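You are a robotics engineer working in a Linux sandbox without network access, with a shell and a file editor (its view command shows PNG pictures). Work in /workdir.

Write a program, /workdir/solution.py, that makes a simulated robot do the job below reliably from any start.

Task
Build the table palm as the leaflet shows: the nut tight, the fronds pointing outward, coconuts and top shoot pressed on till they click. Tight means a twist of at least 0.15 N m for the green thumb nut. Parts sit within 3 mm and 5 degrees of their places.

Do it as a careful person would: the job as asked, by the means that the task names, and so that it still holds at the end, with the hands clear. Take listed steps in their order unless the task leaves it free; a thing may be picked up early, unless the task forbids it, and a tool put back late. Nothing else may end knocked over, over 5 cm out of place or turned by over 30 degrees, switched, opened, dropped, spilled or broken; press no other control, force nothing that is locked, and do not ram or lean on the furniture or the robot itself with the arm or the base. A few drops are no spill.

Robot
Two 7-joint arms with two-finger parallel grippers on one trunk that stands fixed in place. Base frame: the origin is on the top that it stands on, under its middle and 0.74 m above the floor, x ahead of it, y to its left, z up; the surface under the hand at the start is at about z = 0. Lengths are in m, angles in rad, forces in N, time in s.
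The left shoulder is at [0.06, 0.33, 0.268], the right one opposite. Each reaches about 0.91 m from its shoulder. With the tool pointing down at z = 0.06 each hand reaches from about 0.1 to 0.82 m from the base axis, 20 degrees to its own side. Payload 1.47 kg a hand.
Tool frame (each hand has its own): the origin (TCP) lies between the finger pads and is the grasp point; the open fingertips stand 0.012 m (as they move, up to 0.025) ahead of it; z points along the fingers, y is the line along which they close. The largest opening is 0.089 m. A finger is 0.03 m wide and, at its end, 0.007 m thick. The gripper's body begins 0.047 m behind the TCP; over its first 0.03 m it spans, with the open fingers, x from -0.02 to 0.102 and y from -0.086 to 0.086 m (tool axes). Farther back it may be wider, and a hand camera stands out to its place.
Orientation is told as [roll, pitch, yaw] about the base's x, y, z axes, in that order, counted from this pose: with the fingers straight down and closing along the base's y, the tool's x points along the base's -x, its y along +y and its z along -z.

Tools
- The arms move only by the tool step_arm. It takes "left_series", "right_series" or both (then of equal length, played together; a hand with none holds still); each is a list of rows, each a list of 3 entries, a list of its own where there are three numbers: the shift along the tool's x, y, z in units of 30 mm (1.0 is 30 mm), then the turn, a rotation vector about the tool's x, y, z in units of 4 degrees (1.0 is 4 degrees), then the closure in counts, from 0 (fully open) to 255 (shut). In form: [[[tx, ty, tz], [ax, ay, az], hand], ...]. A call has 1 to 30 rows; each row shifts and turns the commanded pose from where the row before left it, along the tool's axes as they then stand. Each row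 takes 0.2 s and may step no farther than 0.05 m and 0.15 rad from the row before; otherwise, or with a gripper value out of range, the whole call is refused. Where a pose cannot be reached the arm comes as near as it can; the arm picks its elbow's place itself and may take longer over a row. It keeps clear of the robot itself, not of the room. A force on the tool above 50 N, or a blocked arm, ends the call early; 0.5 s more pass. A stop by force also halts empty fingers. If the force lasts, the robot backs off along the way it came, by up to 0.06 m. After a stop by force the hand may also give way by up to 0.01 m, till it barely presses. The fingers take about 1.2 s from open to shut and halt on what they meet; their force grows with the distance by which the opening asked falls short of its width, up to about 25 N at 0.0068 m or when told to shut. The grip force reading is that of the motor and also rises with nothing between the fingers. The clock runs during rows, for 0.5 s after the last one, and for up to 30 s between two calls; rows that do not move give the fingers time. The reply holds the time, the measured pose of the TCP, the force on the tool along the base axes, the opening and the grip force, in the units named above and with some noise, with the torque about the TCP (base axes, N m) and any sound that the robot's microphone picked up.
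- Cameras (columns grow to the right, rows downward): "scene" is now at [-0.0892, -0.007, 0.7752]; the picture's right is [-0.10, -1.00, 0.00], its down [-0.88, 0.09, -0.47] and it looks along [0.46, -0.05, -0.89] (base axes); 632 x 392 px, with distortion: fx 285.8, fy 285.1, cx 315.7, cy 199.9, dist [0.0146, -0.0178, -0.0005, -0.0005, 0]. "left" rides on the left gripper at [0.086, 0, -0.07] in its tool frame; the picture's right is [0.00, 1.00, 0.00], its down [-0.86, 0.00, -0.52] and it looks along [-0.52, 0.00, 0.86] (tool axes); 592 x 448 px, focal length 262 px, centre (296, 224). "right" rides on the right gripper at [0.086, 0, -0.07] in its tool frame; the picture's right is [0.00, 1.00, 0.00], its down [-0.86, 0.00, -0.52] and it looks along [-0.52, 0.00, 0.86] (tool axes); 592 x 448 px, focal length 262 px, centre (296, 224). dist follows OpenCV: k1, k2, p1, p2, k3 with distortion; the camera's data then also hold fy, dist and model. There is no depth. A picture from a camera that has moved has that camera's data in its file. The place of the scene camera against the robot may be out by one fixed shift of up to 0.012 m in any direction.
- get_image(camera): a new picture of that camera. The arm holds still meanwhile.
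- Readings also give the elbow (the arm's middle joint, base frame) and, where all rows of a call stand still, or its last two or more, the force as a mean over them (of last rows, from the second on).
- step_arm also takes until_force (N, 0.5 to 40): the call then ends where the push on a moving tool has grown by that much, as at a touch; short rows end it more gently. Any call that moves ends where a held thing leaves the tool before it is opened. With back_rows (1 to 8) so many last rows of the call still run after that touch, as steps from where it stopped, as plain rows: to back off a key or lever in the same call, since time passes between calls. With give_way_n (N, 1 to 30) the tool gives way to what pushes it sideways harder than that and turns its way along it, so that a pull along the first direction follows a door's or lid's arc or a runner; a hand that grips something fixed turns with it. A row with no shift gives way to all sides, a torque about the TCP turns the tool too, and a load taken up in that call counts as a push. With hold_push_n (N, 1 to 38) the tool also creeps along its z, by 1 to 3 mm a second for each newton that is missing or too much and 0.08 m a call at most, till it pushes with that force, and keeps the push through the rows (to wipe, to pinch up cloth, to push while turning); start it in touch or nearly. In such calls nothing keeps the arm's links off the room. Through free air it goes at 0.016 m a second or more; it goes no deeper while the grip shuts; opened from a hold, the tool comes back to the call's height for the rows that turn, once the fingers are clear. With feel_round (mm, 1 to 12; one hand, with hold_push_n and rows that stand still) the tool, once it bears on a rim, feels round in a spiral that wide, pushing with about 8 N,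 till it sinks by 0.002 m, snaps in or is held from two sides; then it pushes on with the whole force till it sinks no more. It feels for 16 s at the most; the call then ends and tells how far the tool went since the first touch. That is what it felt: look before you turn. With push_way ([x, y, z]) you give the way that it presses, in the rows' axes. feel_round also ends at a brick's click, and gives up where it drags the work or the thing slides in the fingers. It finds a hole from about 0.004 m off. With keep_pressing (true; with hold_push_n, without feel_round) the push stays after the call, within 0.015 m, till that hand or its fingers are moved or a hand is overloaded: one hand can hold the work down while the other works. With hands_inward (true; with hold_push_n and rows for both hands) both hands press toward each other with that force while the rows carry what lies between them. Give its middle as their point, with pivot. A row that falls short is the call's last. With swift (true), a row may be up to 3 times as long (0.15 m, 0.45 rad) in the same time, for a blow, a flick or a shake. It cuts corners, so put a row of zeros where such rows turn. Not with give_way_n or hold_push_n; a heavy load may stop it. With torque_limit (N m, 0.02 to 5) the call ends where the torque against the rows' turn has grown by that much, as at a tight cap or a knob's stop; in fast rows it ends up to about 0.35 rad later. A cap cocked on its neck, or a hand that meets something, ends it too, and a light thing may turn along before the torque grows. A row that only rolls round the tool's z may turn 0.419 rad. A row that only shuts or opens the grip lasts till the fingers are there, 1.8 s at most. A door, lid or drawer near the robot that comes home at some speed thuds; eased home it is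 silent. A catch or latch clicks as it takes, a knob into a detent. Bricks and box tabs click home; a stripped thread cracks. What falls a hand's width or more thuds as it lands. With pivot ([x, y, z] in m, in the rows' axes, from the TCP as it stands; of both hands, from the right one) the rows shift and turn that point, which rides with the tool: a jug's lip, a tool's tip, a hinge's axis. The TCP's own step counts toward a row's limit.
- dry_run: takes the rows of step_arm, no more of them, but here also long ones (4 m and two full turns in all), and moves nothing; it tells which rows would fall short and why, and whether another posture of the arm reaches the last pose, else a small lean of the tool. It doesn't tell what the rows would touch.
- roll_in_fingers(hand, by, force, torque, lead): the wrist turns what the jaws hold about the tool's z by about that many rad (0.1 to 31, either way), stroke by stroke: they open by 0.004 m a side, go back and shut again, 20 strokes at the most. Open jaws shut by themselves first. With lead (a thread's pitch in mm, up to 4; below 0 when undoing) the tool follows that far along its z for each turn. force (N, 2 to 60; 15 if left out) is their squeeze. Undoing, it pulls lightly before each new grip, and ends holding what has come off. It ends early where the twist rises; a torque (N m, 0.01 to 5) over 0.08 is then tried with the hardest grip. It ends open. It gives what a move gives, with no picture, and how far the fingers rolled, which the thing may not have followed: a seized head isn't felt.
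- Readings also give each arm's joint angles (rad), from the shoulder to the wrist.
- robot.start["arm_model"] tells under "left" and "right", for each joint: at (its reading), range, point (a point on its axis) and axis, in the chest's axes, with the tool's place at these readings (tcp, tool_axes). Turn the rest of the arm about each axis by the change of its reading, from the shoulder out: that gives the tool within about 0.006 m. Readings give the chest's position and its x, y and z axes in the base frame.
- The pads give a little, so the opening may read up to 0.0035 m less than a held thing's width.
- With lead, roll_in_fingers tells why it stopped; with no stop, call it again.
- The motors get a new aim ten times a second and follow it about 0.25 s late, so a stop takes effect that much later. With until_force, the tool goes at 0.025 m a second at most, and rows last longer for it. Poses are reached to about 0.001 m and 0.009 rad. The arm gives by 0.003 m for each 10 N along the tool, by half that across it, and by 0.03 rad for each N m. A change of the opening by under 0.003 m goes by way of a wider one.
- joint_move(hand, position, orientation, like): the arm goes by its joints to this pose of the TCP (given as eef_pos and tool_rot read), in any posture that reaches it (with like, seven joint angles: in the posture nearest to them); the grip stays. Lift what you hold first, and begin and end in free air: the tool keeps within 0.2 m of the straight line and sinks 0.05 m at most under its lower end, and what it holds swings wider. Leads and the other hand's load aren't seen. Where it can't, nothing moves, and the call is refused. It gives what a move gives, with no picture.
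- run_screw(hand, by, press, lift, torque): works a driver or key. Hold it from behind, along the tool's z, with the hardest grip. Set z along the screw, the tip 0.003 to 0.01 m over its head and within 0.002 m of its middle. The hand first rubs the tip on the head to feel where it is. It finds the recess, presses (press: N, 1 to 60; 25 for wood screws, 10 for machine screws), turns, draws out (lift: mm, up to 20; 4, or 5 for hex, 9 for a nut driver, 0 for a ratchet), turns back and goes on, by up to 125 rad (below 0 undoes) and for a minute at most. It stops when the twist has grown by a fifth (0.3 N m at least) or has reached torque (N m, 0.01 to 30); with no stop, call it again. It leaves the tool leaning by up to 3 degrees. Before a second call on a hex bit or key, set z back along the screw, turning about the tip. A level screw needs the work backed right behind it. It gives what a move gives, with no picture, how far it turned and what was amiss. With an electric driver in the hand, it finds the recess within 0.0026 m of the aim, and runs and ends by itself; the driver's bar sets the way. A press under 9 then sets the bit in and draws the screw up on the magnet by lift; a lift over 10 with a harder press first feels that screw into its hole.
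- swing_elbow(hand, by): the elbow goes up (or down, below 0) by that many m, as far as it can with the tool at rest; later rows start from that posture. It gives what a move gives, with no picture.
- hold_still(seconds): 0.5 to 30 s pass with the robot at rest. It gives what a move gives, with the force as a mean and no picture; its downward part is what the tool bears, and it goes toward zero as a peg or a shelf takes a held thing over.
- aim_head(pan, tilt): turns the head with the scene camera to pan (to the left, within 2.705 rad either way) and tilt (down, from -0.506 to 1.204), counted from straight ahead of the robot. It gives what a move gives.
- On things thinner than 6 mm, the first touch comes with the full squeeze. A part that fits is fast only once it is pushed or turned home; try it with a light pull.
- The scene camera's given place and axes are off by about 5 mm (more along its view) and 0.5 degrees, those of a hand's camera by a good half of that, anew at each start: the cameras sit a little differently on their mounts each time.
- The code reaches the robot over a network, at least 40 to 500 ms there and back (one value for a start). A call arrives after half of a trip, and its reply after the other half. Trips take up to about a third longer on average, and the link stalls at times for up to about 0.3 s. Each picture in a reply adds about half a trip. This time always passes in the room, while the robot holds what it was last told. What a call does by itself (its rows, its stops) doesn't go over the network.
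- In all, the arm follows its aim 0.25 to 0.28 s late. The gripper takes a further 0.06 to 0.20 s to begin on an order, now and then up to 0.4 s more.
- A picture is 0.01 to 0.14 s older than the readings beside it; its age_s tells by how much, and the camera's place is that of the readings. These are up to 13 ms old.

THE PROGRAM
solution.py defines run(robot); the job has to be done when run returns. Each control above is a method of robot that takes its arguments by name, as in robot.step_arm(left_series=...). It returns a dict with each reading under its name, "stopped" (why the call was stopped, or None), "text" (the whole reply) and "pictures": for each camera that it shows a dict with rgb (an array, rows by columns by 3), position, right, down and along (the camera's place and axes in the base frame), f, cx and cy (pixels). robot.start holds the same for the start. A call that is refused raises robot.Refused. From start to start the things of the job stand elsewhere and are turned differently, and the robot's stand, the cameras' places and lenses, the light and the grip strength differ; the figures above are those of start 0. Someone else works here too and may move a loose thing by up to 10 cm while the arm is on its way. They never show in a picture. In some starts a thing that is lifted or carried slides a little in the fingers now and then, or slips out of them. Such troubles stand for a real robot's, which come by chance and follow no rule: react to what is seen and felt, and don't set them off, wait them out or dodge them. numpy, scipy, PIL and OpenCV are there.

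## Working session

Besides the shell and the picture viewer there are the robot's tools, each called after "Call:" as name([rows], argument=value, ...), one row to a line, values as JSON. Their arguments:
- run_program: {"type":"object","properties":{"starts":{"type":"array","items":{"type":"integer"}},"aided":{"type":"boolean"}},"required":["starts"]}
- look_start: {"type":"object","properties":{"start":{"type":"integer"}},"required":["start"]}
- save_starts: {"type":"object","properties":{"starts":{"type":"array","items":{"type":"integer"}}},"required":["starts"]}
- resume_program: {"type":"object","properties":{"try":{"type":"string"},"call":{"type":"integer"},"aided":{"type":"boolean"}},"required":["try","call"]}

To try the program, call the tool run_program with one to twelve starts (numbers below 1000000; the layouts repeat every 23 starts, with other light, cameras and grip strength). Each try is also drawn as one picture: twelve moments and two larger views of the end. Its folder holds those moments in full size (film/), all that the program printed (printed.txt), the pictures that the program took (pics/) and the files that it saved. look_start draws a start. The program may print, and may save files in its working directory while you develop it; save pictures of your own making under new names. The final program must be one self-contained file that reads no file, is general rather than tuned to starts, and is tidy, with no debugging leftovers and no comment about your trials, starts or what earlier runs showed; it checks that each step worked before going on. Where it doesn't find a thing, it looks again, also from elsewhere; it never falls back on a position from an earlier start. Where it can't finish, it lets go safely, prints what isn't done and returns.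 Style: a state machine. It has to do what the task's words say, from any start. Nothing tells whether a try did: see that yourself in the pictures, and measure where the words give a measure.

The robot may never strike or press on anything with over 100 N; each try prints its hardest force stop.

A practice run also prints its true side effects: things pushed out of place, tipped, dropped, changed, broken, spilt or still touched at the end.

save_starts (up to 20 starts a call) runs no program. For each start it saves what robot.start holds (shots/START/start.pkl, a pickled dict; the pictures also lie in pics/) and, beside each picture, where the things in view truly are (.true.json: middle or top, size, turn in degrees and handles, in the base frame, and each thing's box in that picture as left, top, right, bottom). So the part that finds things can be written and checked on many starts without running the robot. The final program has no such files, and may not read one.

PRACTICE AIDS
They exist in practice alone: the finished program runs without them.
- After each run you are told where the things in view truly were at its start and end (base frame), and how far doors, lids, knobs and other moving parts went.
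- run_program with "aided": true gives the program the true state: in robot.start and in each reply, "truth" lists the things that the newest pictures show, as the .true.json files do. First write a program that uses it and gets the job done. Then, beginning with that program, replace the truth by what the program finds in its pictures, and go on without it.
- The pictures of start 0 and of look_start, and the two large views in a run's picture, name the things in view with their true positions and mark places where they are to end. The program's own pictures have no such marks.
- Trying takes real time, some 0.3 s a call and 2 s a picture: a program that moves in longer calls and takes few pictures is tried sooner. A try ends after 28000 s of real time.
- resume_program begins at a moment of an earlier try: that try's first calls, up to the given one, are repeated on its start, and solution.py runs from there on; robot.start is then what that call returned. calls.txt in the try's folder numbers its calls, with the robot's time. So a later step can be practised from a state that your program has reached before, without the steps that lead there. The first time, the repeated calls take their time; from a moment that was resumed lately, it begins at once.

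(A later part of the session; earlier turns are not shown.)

```bash
cd /workdir/dev; cat src/c_view.py src/d_hand.py src/e_fit.py
```

```text
# ---------------------------------------------------------------- pictures

LENS = shift(0.086, 0, -0.07) @ turn(y=-31.14 * DEG) @ turn(z=90 * DEG)


def camera_frame(picture):
    axes = np.array([picture["right"], picture["down"], picture["along"]], float).T
    return frame(picture["position"], Rotation.from_matrix(axes).as_matrix())


def hue(colours):
    """Red and blue against green, on a log scale: a colour without its brightness."""
    logs = np.log(np.maximum(colours, 0) + 4)
    return logs[..., [0, 2]] - logs[..., 1:2]


def sample(image, pixels):
    pixels = np.asarray(pixels, np.float32)
    flat = pixels.reshape(-1, 2)
    padded = np.pad(flat, ((0, 256 - len(flat) % 256), (0, 0))).reshape(-1, 256, 2)
    values = cv2.remap(image, padded, None, cv2.INTER_LINEAR).reshape((-1,) + image.shape[2:])
    return values[:len(flat)].reshape(pixels.shape[:-1] + image.shape[2:])


class View:
    """A picture from a hand's camera."""

    def __init__(self, picture, arm):
        self.arm, self.gap = arm, arm.gap
        self.rgb = np.ascontiguousarray(picture["rgb"])
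        self.size = np.array(self.rgb.shape[1::-1])
        self.focal = picture["f"]
        self.centre = np.array([picture["cx"], picture["cy"]]) - 0.5
        self.told = camera_frame(picture)
        self.tool = self.told @ inverse(LENS)
        self.liked = None, None

    @cached_property
    def halved(self):
        half = object.__new__(View)
        half.arm, half.gap, half.told, half.tool, half.liked = self.arm, self.gap, self.told, self.tool, (None, None)
        half.size, half.focal, half.centre = self.size // 2, self.focal / 2, (self.centre - 0.5) / 2
        half.rgb = cv2.resize(self.rgb, tuple(half.size), interpolation=cv2.INTER_AREA)
        half.free = cv2.erode(self.free, np.ones((2, 2)))[1::2, 1::2]
        return half

    def without(self, solids):
        """The same picture, with these solids left out like the hand."""
        other, covered = copy.copy(self), np.zeros_like(self.free)
        for solid in solids:
            if self.local(solid)[:, 2].min() > 0.01:
                self.paint(covered, solid, 1)
        other.__dict__.pop("halved", None)
        other.free = self.free * (1 - cv2.dilate(covered, np.ones((7, 7))))
        return other

    def coarse(self, place):
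        """The picture at a size that gives about a millimetre a pixel at this place."""
        return self.halved if norm(self.eye - place) < 0.21 else self

    @cached_property
    def colour(self):
        return cv2.GaussianBlur(self.rgb.astype(np.float32), (0, 0), 0.6)

    @cached_property
    def free(self):
        """The pixels that the hand does not hide."""
        free = np.zeros(self.rgb.shape[:2], np.uint8)
        free[3:-3, 3:-3] = 1
        for solid in hand_solids(self.gap)[:5]:
            self.paint(free, carry(self.tool, solid), 0)
        return cv2.erode(free, np.ones((3, 3)))

    @cached_property
    def edges(self):
        """How clear an edge (0 to 255) lies at each pixel, across each of eight directions."""
        across, down = (cv2.Sobel(self.colour, -1, *order, scale=1 / 8) for order in ((1, 0), (0, 1)))
        xx, xy, yy = (cv2.transform(a * b, np.ones((1, 3))) for a, b in ((across, across), (across, down), (down, down)))
        total = np.sqrt(xx + yy)
        directions = np.arange(8) * np.pi / 8
        along = [np.cos(a) ** 2 * xx + np.sin(2 * a) * xy + np.sin(a) ** 2 * yy for a in directions]
        slopes = [np.maximum(total * (np.maximum(square, 0) / (xx + yy + 1e-6)) ** 2 - 1, 0) for square in along]
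        return np.array([255 * slope / (slope + 4) for slope in slopes], np.uint8)

    @cached_property
    def sparkle(self):
        """How much whiter each pixel is than those round it."""
        pale = self.rgb.min(2).astype(np.float32)
        return cv2.GaussianBlur(pale, (0, 0), 1.2) - cv2.GaussianBlur(pale, (0, 0), 2.4)

    @cached_property
    def white_spots(self):
        """Pixel positions of small bright dots."""
        pale, peak = self.rgb.min(2).astype(np.float32), self.sparkle
        rows, columns = np.nonzero((peak == cv2.dilate(peak, np.ones((3, 3)))) & (peak > 3) & (self.free > 0))
        spots = []
        for index, (dy, dx) in ((columns, (0, 1)), (rows, (1, 0))):
            before, here, after = (peak[rows + k * dy, columns + k * dx] for k in (-1, 0, 1))
            spots.append(index + (after - before) / (2 * (2 * here - before - after) + 1e-6))
        spots = np.column_stack(spots)
        if not len(spots):
            return spots
        round_about = sample(pale, spots[:, None] + circle(4.0, 0, 12)[:, :2])
        centre = sample(pale, spots)
        return spots[np.sort(round_about)[:, -2] < centre - 0.5 * (centre - np.median(round_about, 1))]

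    def likeness(self, shape):
        if self.liked[0] is not shape:
            self.liked = shape, np.uint8(255 * np.sqrt(shape.likeness(hue(self.colour))))
        return self.liked[1]

    def shows(self, pixels):
        return sample(self.free, pixels) > 0

    @property
    def pose(self):
        return self.told @ self.arm.mount

    @property
    def eye(self):
        return self.pose[:3, 3]

    def local(self, points):
        pose = self.pose
        return (np.asarray(points) - pose[:3, 3]) @ pose[:3, :3]

    def project(self, points):
        local = self.local(points)
        return local[..., :2] / np.maximum(local[..., 2:], 1e-3) * self.focal + self.centre

    def rays(self, pixels):
        flat = (np.asarray(pixels, float) - self.centre) / self.focal
        return np.concatenate([flat, np.ones(flat.shape[:-1] + (1,))], -1) @ self.pose[:3, :3].T

    def on_level(self, pixels, z):
        rays = self.rays(pixels)
        return self.eye + rays * ((z - self.eye[2]) / np.minimum(rays[..., 2], -1e-3))[..., None]

    def paint(self, image, points, value):
        """Fills the outline of a convex solid."""
        outline = cv2.convexHull(np.clip(self.project(points) * 16, -1e6, 1e6).astype(np.int32))
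        cv2.fillConvexPoly(image, outline, value, shift=4)

    def level_map(self, z):
        """The matrix that takes (x, y, 1) on the level z to pixels."""
        lens = np.array([[self.focal, 0, self.centre[0]], [0, self.focal, self.centre[1]], [0, 0, 1]])
        seen = inverse(self.pose)[:3]
        return lens @ np.c_[seen[:, :2], seen[:, 2] * z + seen[:, 3]]


def surface_points(views):
    """Points on the things in three pictures taken side by side, by sweeping a level through the room."""
    main, others = views[0], views[1:]
    size, above = tuple(main.size), main.eye[2]
    baseline = max(norm(view.eye - main.eye) for view in others)
    levels = [-0.04]
    while levels[-1] < above - 0.11:
        depth = above - levels[-1]
        levels.append(levels[-1] + depth ** 2 / main.focal / baseline * (0.8 + 4 * max(levels[-1], 0) / above))
    levels = np.r_[np.linspace(-0.9, -0.6, 4), levels]
    detail = [view.colour - cv2.GaussianBlur(view.colour, (0, 0), 2.5) for view in views]
    detail = [image * cv2.erode(view.free, np.ones((9, 9)))[..., None] for image, view in zip(detail, views)]
    costs = np.empty((len(levels), size[1], size[0]), np.float32)
    add_up = np.ones((1, 3), np.float32)
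    strength = cv2.blur(cv2.transform(np.abs(detail[0]), add_up), (7, 7))
    for cost, z in zip(costs, levels):
        misfits = []
        for view, image in zip(others, detail[1:]):
            warp = view.level_map(z) @ np.linalg.inv(main.level_map(z))
            moved = cv2.warpPerspective(image, warp, size, flags=cv2.INTER_LINEAR | cv2.WARP_INVERSE_MAP)
            misfits.append(cv2.blur(cv2.transform(cv2.absdiff(moved, detail[0]), add_up), (7, 7)))
        cost[:] = (misfits[0] + misfits[1] + np.maximum(*misfits)) / 3
    best = np.clip(costs.argmin(0), 1, len(levels) - 2)
    before, least, after = (np.take_along_axis(costs, (best + k)[None], 0)[0] for k in (-1, 0, 1))
    fine = best + np.clip((before - after) / (2 * np.maximum(before, after) - 2 * least + 1e-6), -0.5, 0.5)
    for k in range(-2, 3):
        np.put_along_axis(costs, np.clip(best + k, 0, len(levels) - 1)[None], np.inf, 0)
    sure = (least < 0.72 * costs.min(0)) & (least < 0.7 * strength) & (best > 4) & (main.free > 0)
    sure &= np.abs(cv2.medianBlur(fine.astype(np.float32), 5) - fine) < 1
    patches, _ = ndimage.label(sure & (ndimage.maximum_filter(best * sure, 3) - best <= 2))
    sure = (np.bincount(patches.ravel())[patches] > 40 + 7000 * np.maximum(levels[best], 0) ** 2) & (patches > 0)
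    rows, columns = np.nonzero(sure)
    return main.on_level(np.c_[columns, rows], np.interp(fine[sure], np.arange(len(levels)), levels))


# ---------------------------------------------------------------- the hand's own shape

@lru_cache(maxsize=500)
def hand_solids(gap):
    """Corners of convex pieces that make up the hand, in the tool's frame."""
    tip, half = fingertip(gap), gap / 2
    solids = []
    for side in (1, -1):
        finger = np.vstack([grid((-.016, .016), (half + .0016, half + .007), (tip - .0013, tip - .038)),
                            grid((-.0145, .0145), (half,), (tip, tip - .036)),
                            grid((-.008, .008), (half + .012,), (tip - .015, tip - .04))])
        link = np.vstack([grid((-.012, .012), (half + .004, half + .017), (tip - .038,)),
                          grid((-.015, .015), (max(half - .006, 0), half + .038), (tip - .064,)),
                          grid((-.019, .019), (0, .055 + .7 * half), (-.068,)),
                          grid((-.022, .022), (0, .052), (-.1,))])
        solids += [finger * (1, side, 1), link * (1, side, 1)]
    body = np.vstack([grid((-.021, .029), (-.049, .049), (-.045,)), grid((-.028, .033), (-.05, .05), (-.09,)),
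                      grid((-.036, .036), (-.053, .053), (-.17,))])
    back = grid((-.054, -.03), (-.017, .017), (-.08, -.117))
    camera, bracket = (np.array([(x, y, z) for x, z in profile for y in (-width, width)]) for width, profile in (
        (.022, ((.112, -.086), (.097, -.062), (.068, -.077), (.085, -.101))),
        (.012, ((.085, -.099), (.076, -.083), (.033, -.106), (.033, -.123)))))
    wrist = lathe((.045, -.17), (.045, -.3), corners=8)
    return solids + [body, back, camera, bracket, wrist]


def finger_shape(gap):
    """The two pads and the plates that bear them, as the hand's camera sees them."""
    tip, half = fingertip(gap), gap / 2
    rounding = circle(2.5 * MM, 0, 12)[:, :2]
    pad = [(x + dx, y, tip + z + dz) for x, y, z in grid((-.012, .012), (half, half + .002), (-.0025, -.032))
           for dx, dz in rounding]
    plate = grid((-.0159, .0159), (half + .0016, half + .0069), (tip - .0013, tip - .036))
    return Shape("fingers", [np.array(solid) * (1, side, 1) for solid in (pad, plate) for side in (1, -1)])


def calibrate(arm, views):
    """Finds how the camera really sits on the hand, from pictures of the open fingers."""
    fingers, tip = finger_shape(np.mean([view.gap for view in views])), fingertip(OPEN)
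    placed, best = np.eye(4), -1.0
    for depth in np.arange(-20, 21, 2.5) * MM:
        trial = shift(*(LENS[:3, 2] * depth))
        evidence = []
        for view in views:
            points, normals, _ = fingers.outline(view, view.tool @ trial)
            pixels = view.project(carry(view.tool @ trial, points))
            dark = np.uint8(255 * np.clip((110 - view.colour.max(2)) / 40, 0, 1))
            ends = points[:, 2] > tip - np.where(points[:, 0] > 0, 0.012, 0.03)
            evidence.append(edge_evidence(view, dark, pixels[ends], normals[ends], 36))
        evidence = np.mean(evidence, 0)
        if evidence.max() > best:
            best, offset = evidence.max(), np.unravel_index(evidence.argmax(), evidence.shape)[::-1]
            distance = views[0].local(carry(views[0].tool @ trial, (0, 0, tip - 0.008)))[2]
            placed = shift(*(LENS[:3, :2] @ (np.array(offset) - 36) * distance / views[0].focal)) @ trial
    start, change = placed @ shift(z=tip), np.zeros(6)
    for reach in (4, 3, 2, 1.5):
        found = []
        for view in views:
            match = matches(fingers, view.tool @ nudged(start, change) @ shift(z=-tip), view, reach,
                            np.ones_like(view.rgb[..., 0]))
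            match[3] *= match[0][:, 2] > tip - np.where(match[0][:, 0] > 0, 0.012, 0.03)
            found.append(match)

        def residuals(values):
            trial = nudged(start, values) @ shift(z=-tip)
            return np.concatenate([misfit(view, view.tool @ trial, match) for view, match in zip(views, found)])

        change = solve(residuals, change, np.array([.005] * 3 + [.002, .002, .002]), reach / 5)
    arm.mount = inverse(LENS) @ inverse(nudged(start, change) @ shift(z=-tip)) @ LENS
    return best


# ---------------------------------------------------------------- fitting shapes to pictures

@dataclass(eq=False)
class Shape:
    """A thing made of convex solids, with the rims of its holes (marks) and its white dots (spots).

    It looks the same after a turn of `period` about its z (0: after any); `rests` are the sides it can lie on."""
    name: str
    solids: list
    hue: tuple = (0, 0)
    marks: list = field(default_factory=list)
    spots: np.ndarray = field(default_factory=lambda: np.zeros((0, 3)))
    period: float = 0.0
    rests: list = field(default_factory=list)

    @cached_property
    def corners(self):
        return np.vstack(self.solids)

    @cached_property
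    def middle(self):
        return (self.corners.min(0) + self.corners.max(0)) / 2

    @cached_property
    def radius(self):
        return norm(self.corners - self.middle).max()

    @cached_property
    def faces(self):
        return [np.unique(ConvexHull(solid).equations.round(7), axis=0) for solid in self.solids]

    def resting(self, down):
        """The pose in which it lies on the table with `down` downward and its middle over the origin."""
        pose = frame(axes=Rotation.align_vectors([(0, 0, -1)], [down])[0].as_matrix())
        return shift(*-carry(pose, self.middle)[:2], -carry(pose, self.corners)[:, 2].min()) @ pose

    @cached_property
    def lies(self):
        """For each of its rests, the poses that look different, a few degrees apart."""
        poses = []
        for down in self.rests:
            period = self.period if abs(down[2]) == 1 and not any(down[:2]) else 360 * DEG
            step = min(0.0032 / self.radius + 3 * DEG, 20 * DEG)
            yaws = np.linspace(0, period, int(period / step) + 1, endpoint=False)
            poses.append([turn(z=yaw) @ self.resting(down) for yaw in yaws])
        return poses

    def likeness(self, hues):
        """How much each of these hues is like the thing's own, from 0 to 1."""
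        own = np.array(self.hue, np.float32)
        strength = norm(own)
        along, across = hues @ own / strength, hues @ np.float32([own[1], -own[0]]) / strength
        askew = across / (0.07 + 0.22 * np.maximum(along, 0.5 * strength))
        return np.exp(-0.5 * askew ** 2) * np.interp((along + 0.08) / strength, [0.35, 0.65, 2.0, 3.0], [0, 1, 1, 0])

    def hides(self, points, eye):
        """Which points (in the shape's frame) the shape itself hides from the eye."""
        hidden = np.zeros(len(points), bool)
        for faces in self.faces:
            closing = (points - eye) @ faces[:, :3].T
            share = -(faces[:, :3] @ eye + faces[:, 3] + 0.3 * MM) / np.where(closing == 0, 1e-12, closing)
            enter = np.where(closing <= 0, share, -np.inf).max(1)
            leave = np.where(closing > 0, share, np.inf).min(1)
            hidden |= (enter < leave) & (enter < 1) & (leave > 0)
        return hidden

    def outline(self, view, pose, spacing=1.5, marks=True):
        """Points along the silhouette and the visible marks, with their outward normals in the picture."""
        loops = [solid[cv2.convexHull(view.project(carry(pose, solid)).astype(np.float32), returnPoints=False)[:, 0]]
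                 for solid in self.solids]
        outer = sum(map(len, loops))
        loops += self.marks if marks else []
        starts, ends = np.vstack(loops), np.vstack([np.roll(loop, -1, 0) for loop in loops])
        sides = view.project(carry(pose, ends)) - view.project(carry(pose, starts))
        lengths = np.minimum(norm(sides), 600)
        travelled = np.arange(spacing / 2, lengths.sum() - 1e-6, spacing)
        side = np.searchsorted(np.cumsum(lengths), travelled)
        share = 1 - (np.cumsum(lengths)[side] - travelled) / lengths[side]
        points = starts[side] + (ends - starts)[side] * share[:, None]
        normals = unit(sides[side] @ [[0, -1], [1, 0]])
        is_outer = side < outer
        keep = np.ones(len(points), bool)
        if len(self.solids) > 1 and len(points):
            covered = np.zeros(view.rgb.shape[:2], np.uint8)
            for solid in self.solids:
                view.paint(covered, carry(pose, solid), 255)
            keep = ~is_outer | (sample(covered, view.project(carry(pose, points)) + 1.6 * normals) < 150)
        if not is_outer.all():
            keep[~is_outer] = ~self.hides(points[~is_outer], carry(inverse(pose), view.eye))
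        return points[keep], normals[keep], is_outer[keep]

    def seen_spots(self, view, pose):
        if not len(self.spots):
            return self.spots
        spots = self.spots[~self.hides(self.spots, carry(inverse(pose), view.eye))]
        return spots[view.shows(view.project(carry(pose, spots)))]


def shifted(view, pixels, reach):
    """Flat indices of these pixels under every shift of up to `reach`."""
    width, height = view.size
    columns, rows = np.rint(pixels).astype(int).T[..., None] + np.arange(-reach, reach + 1)
    return np.clip(rows, 0, height - 1)[:, :, None] * width + np.clip(columns, 0, width - 1)[:, None, :]


def edge_evidence(view, likeness, pixels, normals, reach):
    """For each shift of an outline by up to `reach` pixels: how well it lies on edges with the right colour inside."""
    direction = np.rint(heading(normals) / (np.pi / 8)).astype(int) % 8
    edges = view.edges.ravel()[shifted(view, pixels, reach) + direction[:, None, None] * view.size.prod()]
    inside = 255 if likeness is None else likeness.ravel()[shifted(view, pixels - 1.2 * normals, reach)]
    return (edges.astype(np.uint16) * inside).sum(0, dtype=np.int32) / 255 ** 2 / max(len(pixels), 1)


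def evidence(shape, pose, view, reach, count=90):
    """How well the picture bears a pose out (0 to about 1), for each shift by up to `reach` pixels."""
    size = shape.radius * view.focal / max(view.local(carry(pose, shape.middle))[2], 0.03)
    points, normals, outer = shape.outline(view, pose, max(1.5, 6 * size / count))
    pixels = view.project(carry(pose, points))
    if not (outer & view.shows(pixels)).sum() > 0.25 * outer.sum():
        return np.zeros((2 * reach + 1,) * 2)
    outer, inner = outer & view.shows(pixels), ~outer & view.shows(pixels)
    total = edge_evidence(view, view.likeness(shape), pixels[outer], normals[outer], reach)
    if inner.sum() > 3:
        total *= 0.85 + 0.4 * edge_evidence(view, None, pixels[inner], normals[inner], reach)
    spots = shape.seen_spots(view, pose)
    if len(spots):
        brightness = view.sparkle.ravel()[shifted(view, view.project(carry(pose, spots)), reach)]
        total *= 0.9 + 0.4 * np.clip(brightness / 5, 0, 1).mean(0)
    return total


def nearest_edges(view, pixels, normals, reach):
    """How far along each normal the likeliest edge lies, and how strong it is."""
    steps = np.arange(-reach - 0.75, reach + 0.76, 0.25)
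    profiles = sample(view.colour, pixels[:, None] + normals[:, None] * steps[:, None])
    slopes, steps = norm(profiles[:, 4:] - profiles[:, :-4]), steps[2:-2]
    peaks = (slopes[:, 1:-1] >= slopes[:, 2:]) & (slopes[:, 1:-1] >= slopes[:, :-2])
    merit = peaks * np.sqrt(slopes[:, 1:-1]) * np.exp(-0.5 * (steps[1:-1] / reach) ** 2)
    best = merit.argmax(1) + 1
    before, here, after = (slopes[np.arange(len(pixels)), best + k] for k in (-1, 0, 1))
    offsets = steps[best] + 0.25 * np.clip((after - before) / (2 * (2 * here - before - after) + 1e-6), -1, 1)
    return offsets, here * (merit.max(1) > 0)


def matches(shape, pose, view, reach, free=None):
    """Points of the shape, the pixels that they belong at, the directions in which these hold, and weights."""
    free = view.free if free is None else free
    points, normals, _ = shape.outline(view, pose)
    found = [(np.zeros((0, 3)), np.zeros((0, 2)), np.zeros((0, 2)), np.zeros(0))]
    if len(points):
        pixels = view.project(carry(pose, points))
        offsets, strength = nearest_edges(view, pixels, normals, reach)
        pixels = pixels + normals * offsets[:, None]
        found.append((points, pixels, normals, np.clip((strength - 2) / 10, 0, 1) * (sample(free, pixels) > 0)))
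    spots = shape.seen_spots(view, pose)
    if len(spots) and len(view.white_spots):
        distances = norm(view.project(carry(pose, spots))[:, None] - view.white_spots)
        pixels, weights = view.white_spots[distances.argmin(1)], 3.0 * (distances.min(1) < reach + 0.5)
        found += [(spots, pixels, np.tile(axis, (len(spots), 1)), weights) for axis in np.eye(2)]
    return [np.concatenate(column) for column in zip(*found)]


def misfit(view, pose, match):
    points, pixels, normals, weights = match
    return np.sum((view.project(carry(pose, points)) - pixels) * normals, axis=1) * weights


def solve(residuals, start, spread, scale):
    """Robust least squares for changes whose likely sizes are `spread`, going on from `start`."""
    values = np.array(start, float)
    for _ in range(3):
        errors = residuals(values)
        slopes = np.column_stack([(residuals(values + step) - errors) / 1e-5 for step in 1e-5 * np.eye(len(values))])
        slopes = slopes * spread
        weighted = slopes.T / (1 + (errors / scale) ** 2) / (4 * scale) ** 2
        normal = weighted @ slopes + np.eye(len(values))
        values -= spread * np.linalg.solve(normal, weighted @ errors + values / spread)
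    return values


def refine(shape, pose, views, spread, reaches=(5, 3, 2, 1.5), pivot=None, axes=np.eye(3)):
    """The pose near the given one that fits the pictures best; `spread` is its leeway (shift, turn) along `axes`."""
    pivot = shift(*(shape.middle if pivot is None else pivot))
    start, back = pose @ pivot, inverse(pivot)
    change, spread = np.zeros(6), np.asarray(spread, float)

    def changed(values):
        return nudged(start, np.r_[axes @ values[:3], axes @ values[3:]]) @ back

    for reach in reaches:
        found = [matches(shape, changed(change), view, reach) for view in views]

        def residuals(values):
            trial = changed(values)
            return np.concatenate([misfit(view, trial, match) for view, match in zip(views, found)])

        change = solve(residuals, change, spread, reach / 5)
    return changed(change)
```

```bash
cd /workdir/dev; cat src/f_parts.py src/g_terrain.py
```

```text
# ---------------------------------------------------------------- the parts (sizes in mm, z up as built in)

UPRIGHT, UPSIDE_DOWN, ON_SIDE, IN_RACK = (0, 0, -1), (0, 0, 1), (1, 0, 0), (0.02, 0, -1)
SOCKETS, SLOTS = circle(26 * MM, 8 * MM, 3), circle(30.8 * MM, 14 * MM, 6)


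def turned(*profile, corners=24):
    return lathe(*profile, corners=corners) * MM


def hole(radius, z, centre=(0, 0)):
    return circle(radius * MM, z * MM, 16, centre)


def sixfold(points):
    return [carry(turn(z=k * 60 * DEG), np.array(points) * MM) for k in range(6)]


def ring_shape(name, half_width, dot_radius, colour):
    corner = half_width / np.cos(15 * DEG)
    body = carry(turn(z=15 * DEG), turned((corner, 7.2), (corner, 15.6), corners=12))
    foot = turned((half_width - 4.5, 0), (half_width - 4.5, 7.2))
    dots = carry(turn(z=15 * DEG), circle(dot_radius, 15.9, 12) * MM)
    return Shape(name, [body, foot], colour, [hole(4.3, 15.7)], dots, 30 * DEG, [UPRIGHT, UPSIDE_DOWN, ON_SIDE])


def frond_shape():
    tab, block = grid((-5.7, 5.7), (-1.7, 1.7), (0, 12.2)), grid((-7.9, 7.9), (-2.8, 2.8), (12.2, 33.2))
    stalk = np.vstack([grid((x,), (-1.5, 1.5), (z - 1.5, z + 1.5)) for x, z in ((7.9, 32.4), (18, 39.2))])
    cuts = [np.array([(x, 0, z + 1.3), (x, width, z - droop), (x, -width, z - droop)]) for x, z, width, droop in (
        (18, 39.4, 1.5, 1), (34, 44.8, 12.3, 2.8), (53, 46.5, 15.7, 4.6), (72, 41.5, 12.8, 3.7), (89, 31.5, 5.1, 2.1),
        (101.5, 21.3, 1, 0))]
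    solids = [tab, block, stalk] + [np.vstack(pair) for pair in zip(cuts, cuts[1:])]
    beads = np.array([(33.8, 0, 48.1), (53.2, 0, 49.5), (72.6, 0, 44.4), (89.6, 0, 34.6)])
    rests = [(0.2, 0, -0.98), IN_RACK, (-0.09, 0.37, 0.93), (-0.09, -0.37, 0.93), (0.1, 0.91, -0.39),
             (0.1, -0.91, -0.39)]
    return Shape("frond", [solid * MM for solid in solids], (-0.75, -0.56), [], beads * MM, 360 * DEG, rests)


RINGS = [ring_shape("large ring", 25.1, 21.5, (0.34, -0.24)),
         ring_shape("medium ring", 21.1, 17.5, (0.47, -0.58)),
         ring_shape("small ring", 17.4, 13.5, (0.2, -0.67))]
BASE = Shape("base", [turned((62.3, 0), (62.3, 12), corners=36), turned((60, 12), (25, 23)),
                      turned((4, 23), (4, 186), (3.2, 187), corners=12)], (0.08, -0.22), rests=[UPRIGHT])
COLLAR = Shape("collar", [turned((34.8, 0), (34.8, 8), corners=36), turned((10.8, 8), (10.8, 30))], (0.28, -0.2),
               [hole(4.5, 30)] + [hole(4.0, 8, socket[:2]) for socket in SOCKETS],
               period=120 * DEG, rests=[UPRIGHT, UPSIDE_DOWN, (0.675, 0, 0.737)])
CROWN = Shape("crown", [turned((42.4, 0), (42.4, 14), corners=36), turned((14, 14), (14, 26))], (-0.75, -0.56),
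              [hole(4.5, 26)] + sixfold(grid((23.4, 38.2), (-3.5, 3.5), (14,))[[0, 1, 3, 2]]),
              period=60 * DEG, rests=[UPRIGHT, UPSIDE_DOWN, (0.39, 0, 0.92)])
NUT = Shape("nut", [turned((8.6, 0), (8.6, 6.5)), turned((12.6, 6.5), (12.6, 19), (11.6, 20))], (-0.68, -0.51),
            [hole(4.4, 20)], rests=[UPRIGHT, UPSIDE_DOWN, ON_SIDE])
COCONUT = Shape("coconut", [turned((2.9, 0), (2.9, 6.5), corners=12),
                            turned((4.5, 6.5), (10, 10.9), (10.2, 20.5), (6.3, 25), (1, 28.2))], (0.3, -0.33),
                rests=[UPRIGHT, (0.84, 0, -0.54), ON_SIDE, (0.75, 0, 0.66)])
SHOOT = Shape("top shoot", [turned((3.5, 0), (3.5, 6.5), corners=12), turned((6.8, 6.5), (6.8, 22), (3, 25))]
              + sixfold([(0, 0, 22), (4.9, 0, 30), (7.7, 0, 30), (6.4, 2.4, 30), (6.4, -2.4, 30), (10.8, 0, 44.6)]),
              (-0.4, -0.98), period=60 * DEG, rests=[UPRIGHT, (0.86, 0.5, -0.07)])
FROND = frond_shape()
KIT = {BASE: 1, RINGS[0]: 2, RINGS[1]: 2, RINGS[2]: 2, COLLAR: 1, COCONUT: 3, CROWN: 1, NUT: 1, FROND: 6, SHOOT: 1}
ROD_TOP = 0.187

# ---------------------------------------------------------------- what stands on the table

CELL = 4 * MM
MAP_CORNER = np.array([-0.4, -1.15])
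MAP_CELLS = (400, 575)


def cells(points):
    index = np.floor((points[..., :2] - MAP_CORNER) / CELL).astype(int)
    return np.clip(index[..., 0], 0, MAP_CELLS[0] - 1), np.clip(index[..., 1], 0, MAP_CELLS[1] - 1)


def mark_footprint(mask, points, value=1):
    outline = cv2.convexHull((((points[:, :2] - MAP_CORNER) / CELL - 0.5)[:, ::-1] * 16).astype(np.int32))
    return cv2.fillConvexPoly(mask, outline, float(value), shift=4)


def footprint(points, margin=0.0):
    """The map's cells under a convex solid."""
    return widened(mark_footprint(np.zeros(MAP_CELLS, np.uint8), points), margin) > 0


def widened(heights, margin):
    size = 2 * int(round(margin / CELL)) + 1
    return cv2.dilate(heights, cv2.getStructuringElement(cv2.MORPH_ELLIPSE, (size, size)))


class Scan:
    """What three pictures, taken side by side, show of the things' surfaces."""

    def __init__(self, views):
        self.views, self.view = views, views[0]
        self.points = surface_points(views)
        columns, rows = np.rint(self.view.project(self.points)).astype(int).T
        self.colours = self.view.colour[rows, columns]
        self.level = np.median(np.r_[0, self.points[np.abs(self.points[:, 2]) < 0.008, 2]])
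        self.heights = np.full(self.view.rgb.shape[:2], -1, np.float32)
        self.heights[rows, columns] = self.points[:, 2]

    def verdict(self, points):
        """+1 for points that this scan sees too, -1 for points that it sees through."""
        pixels = np.rint(self.view.project(points))
        near = sample(cv2.dilate(self.heights, np.ones((7, 7))) + 1, pixels) - 1
        here = sample(self.heights + 1, pixels) - 1
        tolerance = 0.008 + 0.1 * points[:, 2]
        return 1 * (np.abs(near - points[:, 2]) < tolerance) - 1 * ((here > -0.5) & (near < points[:, 2] - tolerance))

    def heights_apart_from(self, parts, others):
        """The height over each cell (NaN: not seen), without the parts and without what the other scans see through."""
        masks = np.zeros((2,) + self.heights.shape, np.uint8)
        for part in parts:
            for corners in part.solids:
                if self.view.local(corners)[:, 2].min() > 0.02:
                    self.view.paint(masks[int(corners[:, 2].max() > 0.07)], corners, 1)
        low, tall = (sample(widened(mask, 9 * CELL), self.view.project(self.points)) > 0 for mask in masks)
        points = self.points[(self.points[:, 2] > -0.015) & ~tall & ~(low & (self.points[:, 2] < 0.08))]
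        raised = points[:, 2] > 0.012
        if raised.any():
            raised[raised] = sum(other.verdict(points[raised]) for other in others) < 0
        points = points[~raised]
        heights = np.full(MAP_CELLS, -1, np.float32)
        np.maximum.at(heights, cells(points), np.maximum(points[:, 2] - self.level, 0))
        heights = np.minimum(heights, ndimage.rank_filter(heights, -3, 3))
        return np.where(heights < 0, np.nan, heights)


def tall_things(heights, unseen):
    """Things that stand high, their gaps filled. They may slope down on any side where no ground was seen."""
    tall = np.where(heights > 0.06, heights, 0)
    patches, _ = ndimage.label(widened(np.uint8(tall > 0), 5 * CELL))
    sizes = np.bincount(patches[tall > 0], minlength=patches.max() + 1)
    tall[sizes[patches] < 14] = 0
    slope = np.where(sizes[patches] > 150, tall, 0)
    distance, nearest = ndimage.distance_transform_edt(tall == 0, return_indices=True)
    nearby = np.minimum(tall[tuple(nearest)] + 1.7 * CELL * np.float32(distance), tall.max())
    for patch in np.nonzero(sizes > 150)[0]:
        outline = footprint(MAP_CORNER + (np.argwhere((patches == patch) & (tall > 0)) + 0.5) * CELL)
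        tall = np.where(outline & (tall == 0), nearby, tall)
    for _ in range(20):
        slope = np.maximum(slope, widened(slope, 2 * CELL) - 3.5 * CELL)
    ground = ndimage.uniform_filter(np.float32(~unseen & (heights < 0.011)), 5) > 0.4
    return np.where(unseen & (widened(np.uint8(ground), 5 * CELL) == 0), np.maximum(slope, tall), tall)


def low_things(heights, unseen, hidden):
    """Things that lie low. The scans show them too wide, so they are trimmed, except toward what is hidden."""
    heights = np.where(unseen, -widened(-widened(heights, 4 * CELL), 4 * CELL), heights)
    heights = np.where(hidden, 0.06, cv2.medianBlur(np.minimum(heights, 0.06), 5))
    heights = -widened(-heights, 2 * CELL)
    patches, _ = ndimage.label((heights > 0.009) & ~hidden)
    return heights * (patches > 0) * (np.bincount(patches.ravel())[patches] > 25)


class Relief:
    """Heights over the table, for keeping clear of things."""

    def __init__(self, heights, columns):
        self.heights, self.columns, self.cache = heights, columns, {}

    def clearance(self, points, margin, with_columns=True):
        """How far the lowest of each set of points stays above whatever lies within `margin` of it."""
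        key = margin, with_columns
        if key not in self.cache:
            self.cache[key] = widened(np.maximum(self.heights, self.columns * with_columns), margin)
        return (points[..., 2] - self.cache[key][cells(points)]).min(-1)

    def hand_clearance(self, poses, gap):
        fingers, body = hand_points(round(gap, 3))
        return np.minimum(self.clearance(carry(poses, fingers), CELL),
                          self.clearance(carry(poses, body), 2 * CELL) - 0.005)

    def arm_clearance(self, arm, joints):
        poses, _, pivots = arm.chain(joints)
        share = np.linspace(0, 1, 8)[:, None, None]
        links = [(pivots[:, 3], pivots[:, 5]), (pivots[:, 5], poses[:, :3, 3] - 0.26 * poses[:, :3, 2])]
        points = np.concatenate([start + share * (end - start) for start, end in links]).swapaxes(0, 1)
        return self.clearance(points, 0.056, with_columns=False) - 0.056

    def open_sight(self, eyes, target, radius):
        """Whether nothing stands between each eye and a thing of this radius."""
        way = eyes - target
        steps = np.arange(radius + 0.012, 0.3, CELL)[:, None, None]
        points = target + np.minimum(steps, norm(way)[:, None]) * unit(way)
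        return self.clearance(points.swapaxes(0, 1), 2 * CELL) > 0


def skin(solids, spacing):
    """Points on and in convex solids, at most about `spacing` apart."""
    points = []
    for solid in solids:
        for corners in solid[ConvexHull(solid).simplices]:
            count = int(np.ceil(norm(corners - np.roll(corners, 1, 0)).max() / spacing))
            shares = np.array([(a, b, count - a - b) for a in range(count + 1) for b in range(count + 1 - a)]) / count
            points.append(shares @ corners)
    points = np.vstack(solids + points)
    return points[np.unique(np.rint(points / spacing), axis=0, return_index=True)[1]]


@lru_cache(maxsize=None)
def hand_points(gap):
    solids = hand_solids(gap)
    return (np.vstack([solids[0], solids[2], skin([solids[0], solids[2]], 0.006)]),
            skin([solids[1], solids[3], *solids[4:]], 0.016))
```

```bash
cd /workdir/dev; cat src/h_table.py src/i_find.py
```

```text
@dataclass(eq=False)
class Part:
    """Its state is "loose", "held", "built" or, if it has turned out to be something else, "stranger"."""
    shape: Shape
    pose: np.ndarray
    state: str = "loose"
    score: float = 0.0
    confirmed: bool = False
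    failures: list = field(default_factory=list)

    @property
    def middle(self):
        return carry(self.pose, self.shape.middle)

    @property
    def solids(self):
        return [carry(self.pose, solid) for solid in self.shape.solids]

    @property
    def footprint(self):
        mask = np.zeros(MAP_CELLS, np.uint8)
        for solid in self.solids:
            mark_footprint(mask, solid)
        return mask > 0


TRUNK_PLATE = grid((-0.12, 0.076), (-0.03, 0.03), (0.075, 0.115))


class Table:
    """All that is known of the things on the table, and how the arms get about among them."""

    def __init__(self, arms):
        self.arms, self.parts = arms, []
        self.clutter = np.zeros(MAP_CELLS, np.float32)
        self.top = np.zeros(MAP_CELLS, bool)
        self.feet = np.zeros(MAP_CELLS, np.float32)
        for arm in arms:
            self.feet[footprint(circle(0.064, 0, centre=arm.shoulder))] = 0.015
            self.feet[footprint(circle(0.05, 0, centre=arm.shoulder))] = 0.33
        self.feet[footprint(circle(0.052, 0))] = 0.075
        self.feet[footprint(grid((-0.1, 0.02), (-0.02, 0.02), (0,)))] = 0.8
        self.columns = np.maximum(self.feet, footprint(TRUNK_PLATE) * np.float32(TRUNK_PLATE[:, 2].max()))

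    def other(self, arm):
        return self.arms[arm is self.arms[0]]

    def map_clutter(self, scans):
        """Maps what the scans show besides the known parts and the robot."""
        layers = np.array([scan.heights_apart_from(self.parts, [other for other in scans if other is not scan])
                           for scan in scans])
        seen = np.isfinite(layers).any(0) & (widened(self.columns, 0.016) == 0)
        highest, usual = np.zeros((2,) + MAP_CELLS, np.float32)
        highest[seen], usual[seen] = np.nanmax(layers[:, seen], 0), np.nanmedian(layers[:, seen], 0)
        hidden = widened(np.uint8(sum((part.footprint for part in self.parts), np.zeros(MAP_CELLS)) > 0), 0.012) > 0
        self.clutter = np.maximum(tall_things(highest, ~seen), low_things(usual, ~seen, hidden)) * ~hidden
        if self.parts:
            self.top |= footprint(np.array([part.middle for part in self.parts]), 0.04)

    def admit(self, part):
        """Adds a part that may so far have been mapped as clutter."""
        self.parts.append(part)
        self.clutter[(widened(np.uint8(part.footprint), 0.012) > 0) & (self.clutter < 0.061)] = 0

    def relief(self, *left_out):
        tops = [(solid[:, 2].max(), solid) for part in self.parts if part not in left_out and part.state != "held"
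                for solid in part.solids]
        heights = np.zeros(MAP_CELLS, np.float32)
        for top, corners in sorted(tops, key=first):
            mark_footprint(heights, corners, top)
        return Relief(np.maximum(heights, self.clutter), self.columns)

    def judge(self, arm, poses, gap, relief):
        """A cost for each tool pose: infinite where it is out of reach or touches something."""
        costs = np.full(len(poses), np.inf)
        clearance = relief.hand_clearance(poses, gap)
        clear = np.nonzero(clearance > 0.5 * MM)[0]
        if len(clear):
            joints, room = arm.postures(poses[clear])
            strain = 4 * np.maximum(0.45 - room, 0) + 3 * np.maximum(0.3 - np.abs(joints[:, 5]), 0)
            strain += 0.1 * np.abs(joints[:, 6]) + 0.3 * np.maximum(np.abs(joints[:, 4]) - 0.8, 0)
            costs[clear] = np.where((room > 0.03) & (relief.arm_clearance(arm, joints) > 0), strain, np.inf)
        return costs

    def route(self, arm, goal, relief, load=None):
        """Poses that lead up, over everything and straight down to goal, or None. `load`: held points, tool frame."""
        points = np.vstack(hand_points(round(arm.gap, 2)) + (() if load is None else (load,)))
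        start, end = arm.polar(arm.aim, arm.joints[6]), arm.polar(goal, arm.postures(goal[None])[0][0, 6])
        ways = [[end]]
        for radius in (0.42, 0.3):
            ways.append([np.r_[radius, start[1:4], 0, 0], np.r_[radius, end[1:4], 0, 0], end])
        for way in ways:
            poses = np.array([arm.aim] + arm.sweep([start] + way))
            line = poses[:, 2, 3].copy()
            needed = line - relief.clearance(carry(poses, points), 0.016) + 0.016
            for _ in range(3):
                needed = ndimage.maximum_filter1d(needed, 3)
                floor = np.maximum(needed, line if load is None else min(line[0], line[-1]))
                poses[:, 2, 3] = np.minimum(np.maximum.accumulate(floor), np.maximum.accumulate(floor[::-1])[::-1])
                joints, room = arm.postures(poses)
                lacking = np.maximum(-relief.arm_clearance(arm, joints), 0)
                if lacking.max() < 2 * MM:
                    break
                needed = np.where(lacking > 0, poses[:, 2, 3] + lacking + 5 * MM, needed)
            if lacking.max() < 2 * MM and poses[:, 2, 3].max() < 0.55:
                path = [arm.aim]
                for pose in [*poses, goal]:
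                    if norm(difference(pose, path[-1])) > 1e-4:
                        path += straight(path[-1], pose, 0.045 if load is None else 0.035, 0.14)
                if len(path) == 1 or arm.reaches(path[1:]):
                    return path[1:] or path
        return None

    def vantage_points(self, arm, target, radius, distance, tilts, relief):
        """Tool poses from which the arm's camera sees a thing, and their costs."""
        sight = (LENS @ arm.mount)[:3] @ np.array([[0, 0], [-0.22, 0], [0.975, 0], [0, 1]])
        options = list(itertools.product(np.arange(0, 360, 24) * DEG, np.array(tilts) * DEG,
                                         np.array([1, 1.25, 1.6, 2.1]) * distance))
        poses = np.array([tool_pose(target, yaw, tilt) @ shift(*-(sight @ (far, 1))) for yaw, tilt, far in options])
        costs = self.judge(arm, poses, arm.gap, relief) + [2.5 * (far / distance - 1) for _, _, far in options]
        eyes = carry(poses, LENS[:3, 3])
        costs[~relief.open_sight(eyes, target, radius) | (relief.hand_clearance(poses, arm.gap) < 0.015)] = np.inf
        return poses, costs

    def views_of(self, arm, target, radius, distance, apart, tilts=(-25, -5, 20, 42)):
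        """Yields pictures of a place, each from another side."""
        relief = self.relief()
        poses, costs = self.vantage_points(arm, target, radius, distance, tilts, relief)
        sights = carry(poses, LENS[:3, 3]) - target
        twists = np.array([arm.polar(pose)[3] for pose in poses])
        while np.isfinite(costs).any():
            best = np.argmin(costs + 0.35 * np.abs(twists - arm.polar(arm.aim, arm.joints[6])[3]))
            path = self.route(arm, poses[best], relief)
            costs[best] = np.inf
            if path is not None:
                arm.play(path, settle=2)
                costs += 6 * np.maximum(1 - angle_between(sights, sights[best]) / apart, 0)
                yield arm.look()

    def scans_of(self, arm, place):
        """Yields scans of the table round a place, each from another side."""
        for view in self.views_of(arm, np.r_[place[:2], 0.02], 0.03, 0.3, 45 * DEG, (10, 25, 45)):
            station, views = arm.aim, [view]
            inward = turn(z=heading(arm.shoulder - station[:3, 3]))
            for step in ((0, 0.05, 0), (0.05, 0, 0)):
                paths = (self.route(arm, shift(*carry(inward, step) * sign) @ station, self.relief()) for sign in (1, -1))
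                path = next(filter(None, paths), None)
                if path:
                    arm.play(path, settle=2)
                    views.append(arm.look())
            if len(views) == 3:
                yield Scan(views)


SURVEYS = [[(0.28, -50, 10), (0.28, 10, 10), (0.28, 70, 10), (0.54, 45, 22), (0.54, 3, 22), (0.54, -38, 22)],
           [(0.25, -25, 0), (0.25, 40, 0), (0.25, 105, 0), (0.58, 75, 32), (0.58, 25, 32), (0.58, -18, 32)],
           [(0.4, -45, 20), (0.4, 25, 20), (0.4, 95, 20), (0.66, 55, 42), (0.66, 12, 42), (0.66, -30, 42)]]
SURVEY_HEIGHT = 0.38


def survey(arms, stations):
    """Both hands pass over the table, side by side, and scan it from each station (radius, bearing, tilt)."""
    scans = []
    for arm in arms:
        arm.closure = 255
    mirrored = [station for _, ring in itertools.groupby(stations, lambda station: station[0])
                for station in list(ring)[::-1]]
    for pair in zip(stations, mirrored):
        views = {arm: [] for arm in arms}
        for offset in ((0, 0), (0, 0.06), (0.06, 0)):
            paths = {}
            for arm, (radius, bearing, tilt) in zip(arms, pair):
                bearing = arm.outward * bearing * DEG
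                station = arm.from_polar(radius, bearing, SURVEY_HEIGHT, tilt=tilt * DEG)
                paths[arm] = arm.arc(shift(*turn(z=bearing)[:2, :2] @ offset) @ station)
            play_together(paths, settle=2)
            for arm in arms:
                views[arm].append(arm.look())
        scans += [Scan(trio) for trio in views.values() if norm(trio[0].eye - trio[2].eye) > 0.04]
    return scans


def parking_pose(arm):
    return arm.from_polar(0.4, arm.outward * 70 * DEG, 0.4)


# ---------------------------------------------------------------- finding the parts

LIKELY, SURE = 0.25, 0.58
LYING = np.array([0.004, 0.004, 0.0012, 0.012, 0.012, 0.15])
ON_TABLE = np.array([0.003, 0.003, 1e-6, 1e-6, 1e-6, 0.1])
PROPPED = np.array([0.005, 0.005, 0.004, 0.2, 0.2, 0.15])


def leeway(shape):
    return PROPPED if shape is FROND else LYING


def merit(shape, pose, views):
    """How well the better of these pictures bear a pose out; the others may have something in the way."""
    maps = [evidence(shape, pose, view.coarse(pose[:3, 3]), 4) for view in views]
    scores = sorted((scores[3:6, 3:6].max() - 0.7 * np.quantile(scores, 0.3) for scores in maps), reverse=True)
    return float(np.mean(scores[:max(2, (2 * len(scores) + 2) // 3)]))


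def best_shift(shape, pose, view, radius):
    """The pose shifted level, by up to about `radius`, to where a picture bears it out best; and how well."""
    middle = carry(pose, shape.middle)
    view = view.coarse(middle)
    reach = int(np.clip(radius * view.focal / norm(view.eye - middle), 3, 40))
    scores = evidence(shape, pose, view, reach, 60)
    offset = np.array(np.unravel_index(scores.argmax(), scores.shape)[::-1]) - reach
    return scores.max(), shift(*view.on_level(view.project(middle) + offset, middle[2]) - middle) @ pose


def search(shape, place, views, radius, rests=slice(None)):
    """The best pose within `radius` of a place on the table, and its merit. The first picture guides the search."""
    guesses = []
    for lies in shape.lies[rests]:
        guesses += sorted((best_shift(shape, shift(*place[:2]) @ lie, views[0], radius) for lie in lies), key=first)[-2:]
    least = max(0.28, 0.8 * max(map(first, guesses), default=0))
    coarse = [view.coarse((*place[:2], 0)) for view in views]
    poses = [refine(shape, pose, coarse, leeway(shape), (3, 2, 1.5))
             for score, pose in sorted(guesses, key=first)[-5:] if score > least]
    return max([(merit(shape, pose, views), pose) for pose in poses], key=first, default=(0.0, None))


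def likely_places(shape, scans):
    """Places where the scans saw something low of the shape's colour, the clearest first."""
    seen = np.zeros(MAP_CELLS, np.float32)
    for scan in scans:
        low = (scan.points[:, 2] > scan.level + 0.007) & (scan.points[:, 2] < 0.06)
        own = np.zeros(MAP_CELLS, np.float32)
        np.maximum.at(own, cells(scan.points[low]), shape.likeness(hue(scan.colours[low])))
        seen += own
    width = 0.009 if shape in (FROND, BASE) else max(0.4 * shape.radius, 0.006)
    seen = np.sqrt(seen)
    if shape is BASE:
        distance = np.hypot(*np.mgrid[-18:19, -18:19]) * CELL
        rim, inside = np.abs(distance - 0.062) < 0.006, distance < 0.046
        seen = cv2.filter2D(seen, -1, rim / rim.sum() - inside / inside.sum())
    seen = cv2.GaussianBlur(seen, (0, 0), 1 if shape is BASE else width / CELL)
    peaks = np.argwhere((seen == widened(seen, 2 * width)) & (seen > 0.16))
    return [MAP_CORNER + (peak + 0.5) * CELL for peak in sorted(peaks, key=lambda peak: -seen[tuple(peak)])]


def clearest_views(views, place, radius, relief, count=5):
    """The pictures that show all of a place, near and with nothing in the way."""
    target = np.r_[place[:2], 0.015]
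    views = [view for view in views if view.local(target)[2] > 0.05
             and view.shows(view.project(circle(radius, 0.015, 8, place))).all()]
    if not views:
        return []
    eyes = np.array([view.eye for view in views])
    costs = norm(eyes - target) + 0.1 * angle_between(eyes - target, (0, 0, 1))
    costs += 1.0 * ~relief.open_sight(eyes, target + (0, 0, 0.02), radius)
    chosen = []
    while len(chosen) < count and costs.min() < 1.0:
        best = costs.argmin()
        chosen.append(views[best])
        costs += 0.1 * (norm(eyes - eyes[best]) < 0.1)
        costs[best] = np.inf
    return chosen


def overlap(one, other):
    """Whether two parts would take up the same room."""
    if norm(one.middle[:2] - other.middle[:2]) > one.shape.radius + other.shape.radius:
        return False
    masks = one.footprint, other.footprint
    return (masks[0] & masks[1]).sum() > 0.4 * min(mask.sum() for mask in masks)


def hemmed_in(part, relief):
    """How much of the table round a part is covered: what looks like a part on or in another thing is none."""
    own = np.uint8(part.footprint)
    round_it = widened(own, 0.02) > widened(own, 0.008)
    return np.mean(np.maximum(relief.heights, relief.columns)[round_it] > 0.009)


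def find_parts(scans, wanted, known, relief):
    """Parts in these scans that are not among the known ones (`wanted`: how many of each shape), and runners-up."""
    views, fits, found = [view for scan in scans for view in scan.views], [], []
    for rests in (slice(1), slice(1, None)):
        for shape in wanted:
            for place in likely_places(shape, scans)[:12 if shape is BASE else 200]:
                sure = [part for part in found if part.score > SURE]
                if sum(part.shape is shape for part in sure) == wanted[shape] and rests.start:
                    break
                if any(norm(part.middle[:2] - place) < part.shape.radius and part.footprint[cells(place)]
                       for part in known + sure):
                    continue
                clearest = clearest_views(views, place, min(shape.radius, 0.065), relief)
                radius = {BASE: 0.012, FROND: 0.026}.get(shape, 0.01 + 0.55 * shape.radius)
                score, pose = search(shape, place, clearest, radius, rests) if clearest else (0, None)
                if score > LIKELY:
                    fits.append(Part(shape, grounded(shape, pose), score=score))
                    fits[-1].score -= 0.3 * max(hemmed_in(fits[-1], relief) - 0.15, 0)
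                    found = best_of(fits, wanted, known)
    find_parts.fits = fits  #D
    return found, best_of(fits, dict.fromkeys(wanted, 2), known + found)


def grounded(shape, pose):
    """The pose, set on the table if it is nearly there."""
    lowest = carry(pose, shape.corners)[:, 2].min()
    return shift(z=-lowest) @ pose if lowest < 2 * MM else pose


def best_of(fits, wanted, known):
    """The best fits that leave each other room, no more of a shape than wanted."""
    chosen = []
    for part in sorted(fits, key=lambda fit: -fit.score):
        lacking = wanted[part.shape] - sum(other.shape is part.shape for other in chosen)
        if lacking > 0 and not any(overlap(part, other) for other in known + chosen):
            chosen.append(part)
    return chosen


def settled(shape, pose, views):
    """The pose as the full pictures give it. A part that lies as it would on the bare table is laid exactly so."""
    pose = refine(shape, pose, views, np.maximum(leeway(shape), [0, 0, 0.003, 0.05, 0.05, 0]), (3, 2, 1.5))
    if (shape is not FROND and abs(pose[2, 2]) > np.cos(6 * DEG)
            and abs(carry(pose, shape.corners)[:, 2].min()) < 3.5 * MM):
        lie = shape.resting(UPRIGHT if pose[2, 2] > 0 else UPSIDE_DOWN)
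        pose = shift(*carry(pose, shape.middle)[:2]) @ turn(z=heading(pose[:, 0]) - heading(lie[:, 0])) @ lie
        pose = refine(shape, pose, views, ON_TABLE, (2, 1.5))
    return pose
```

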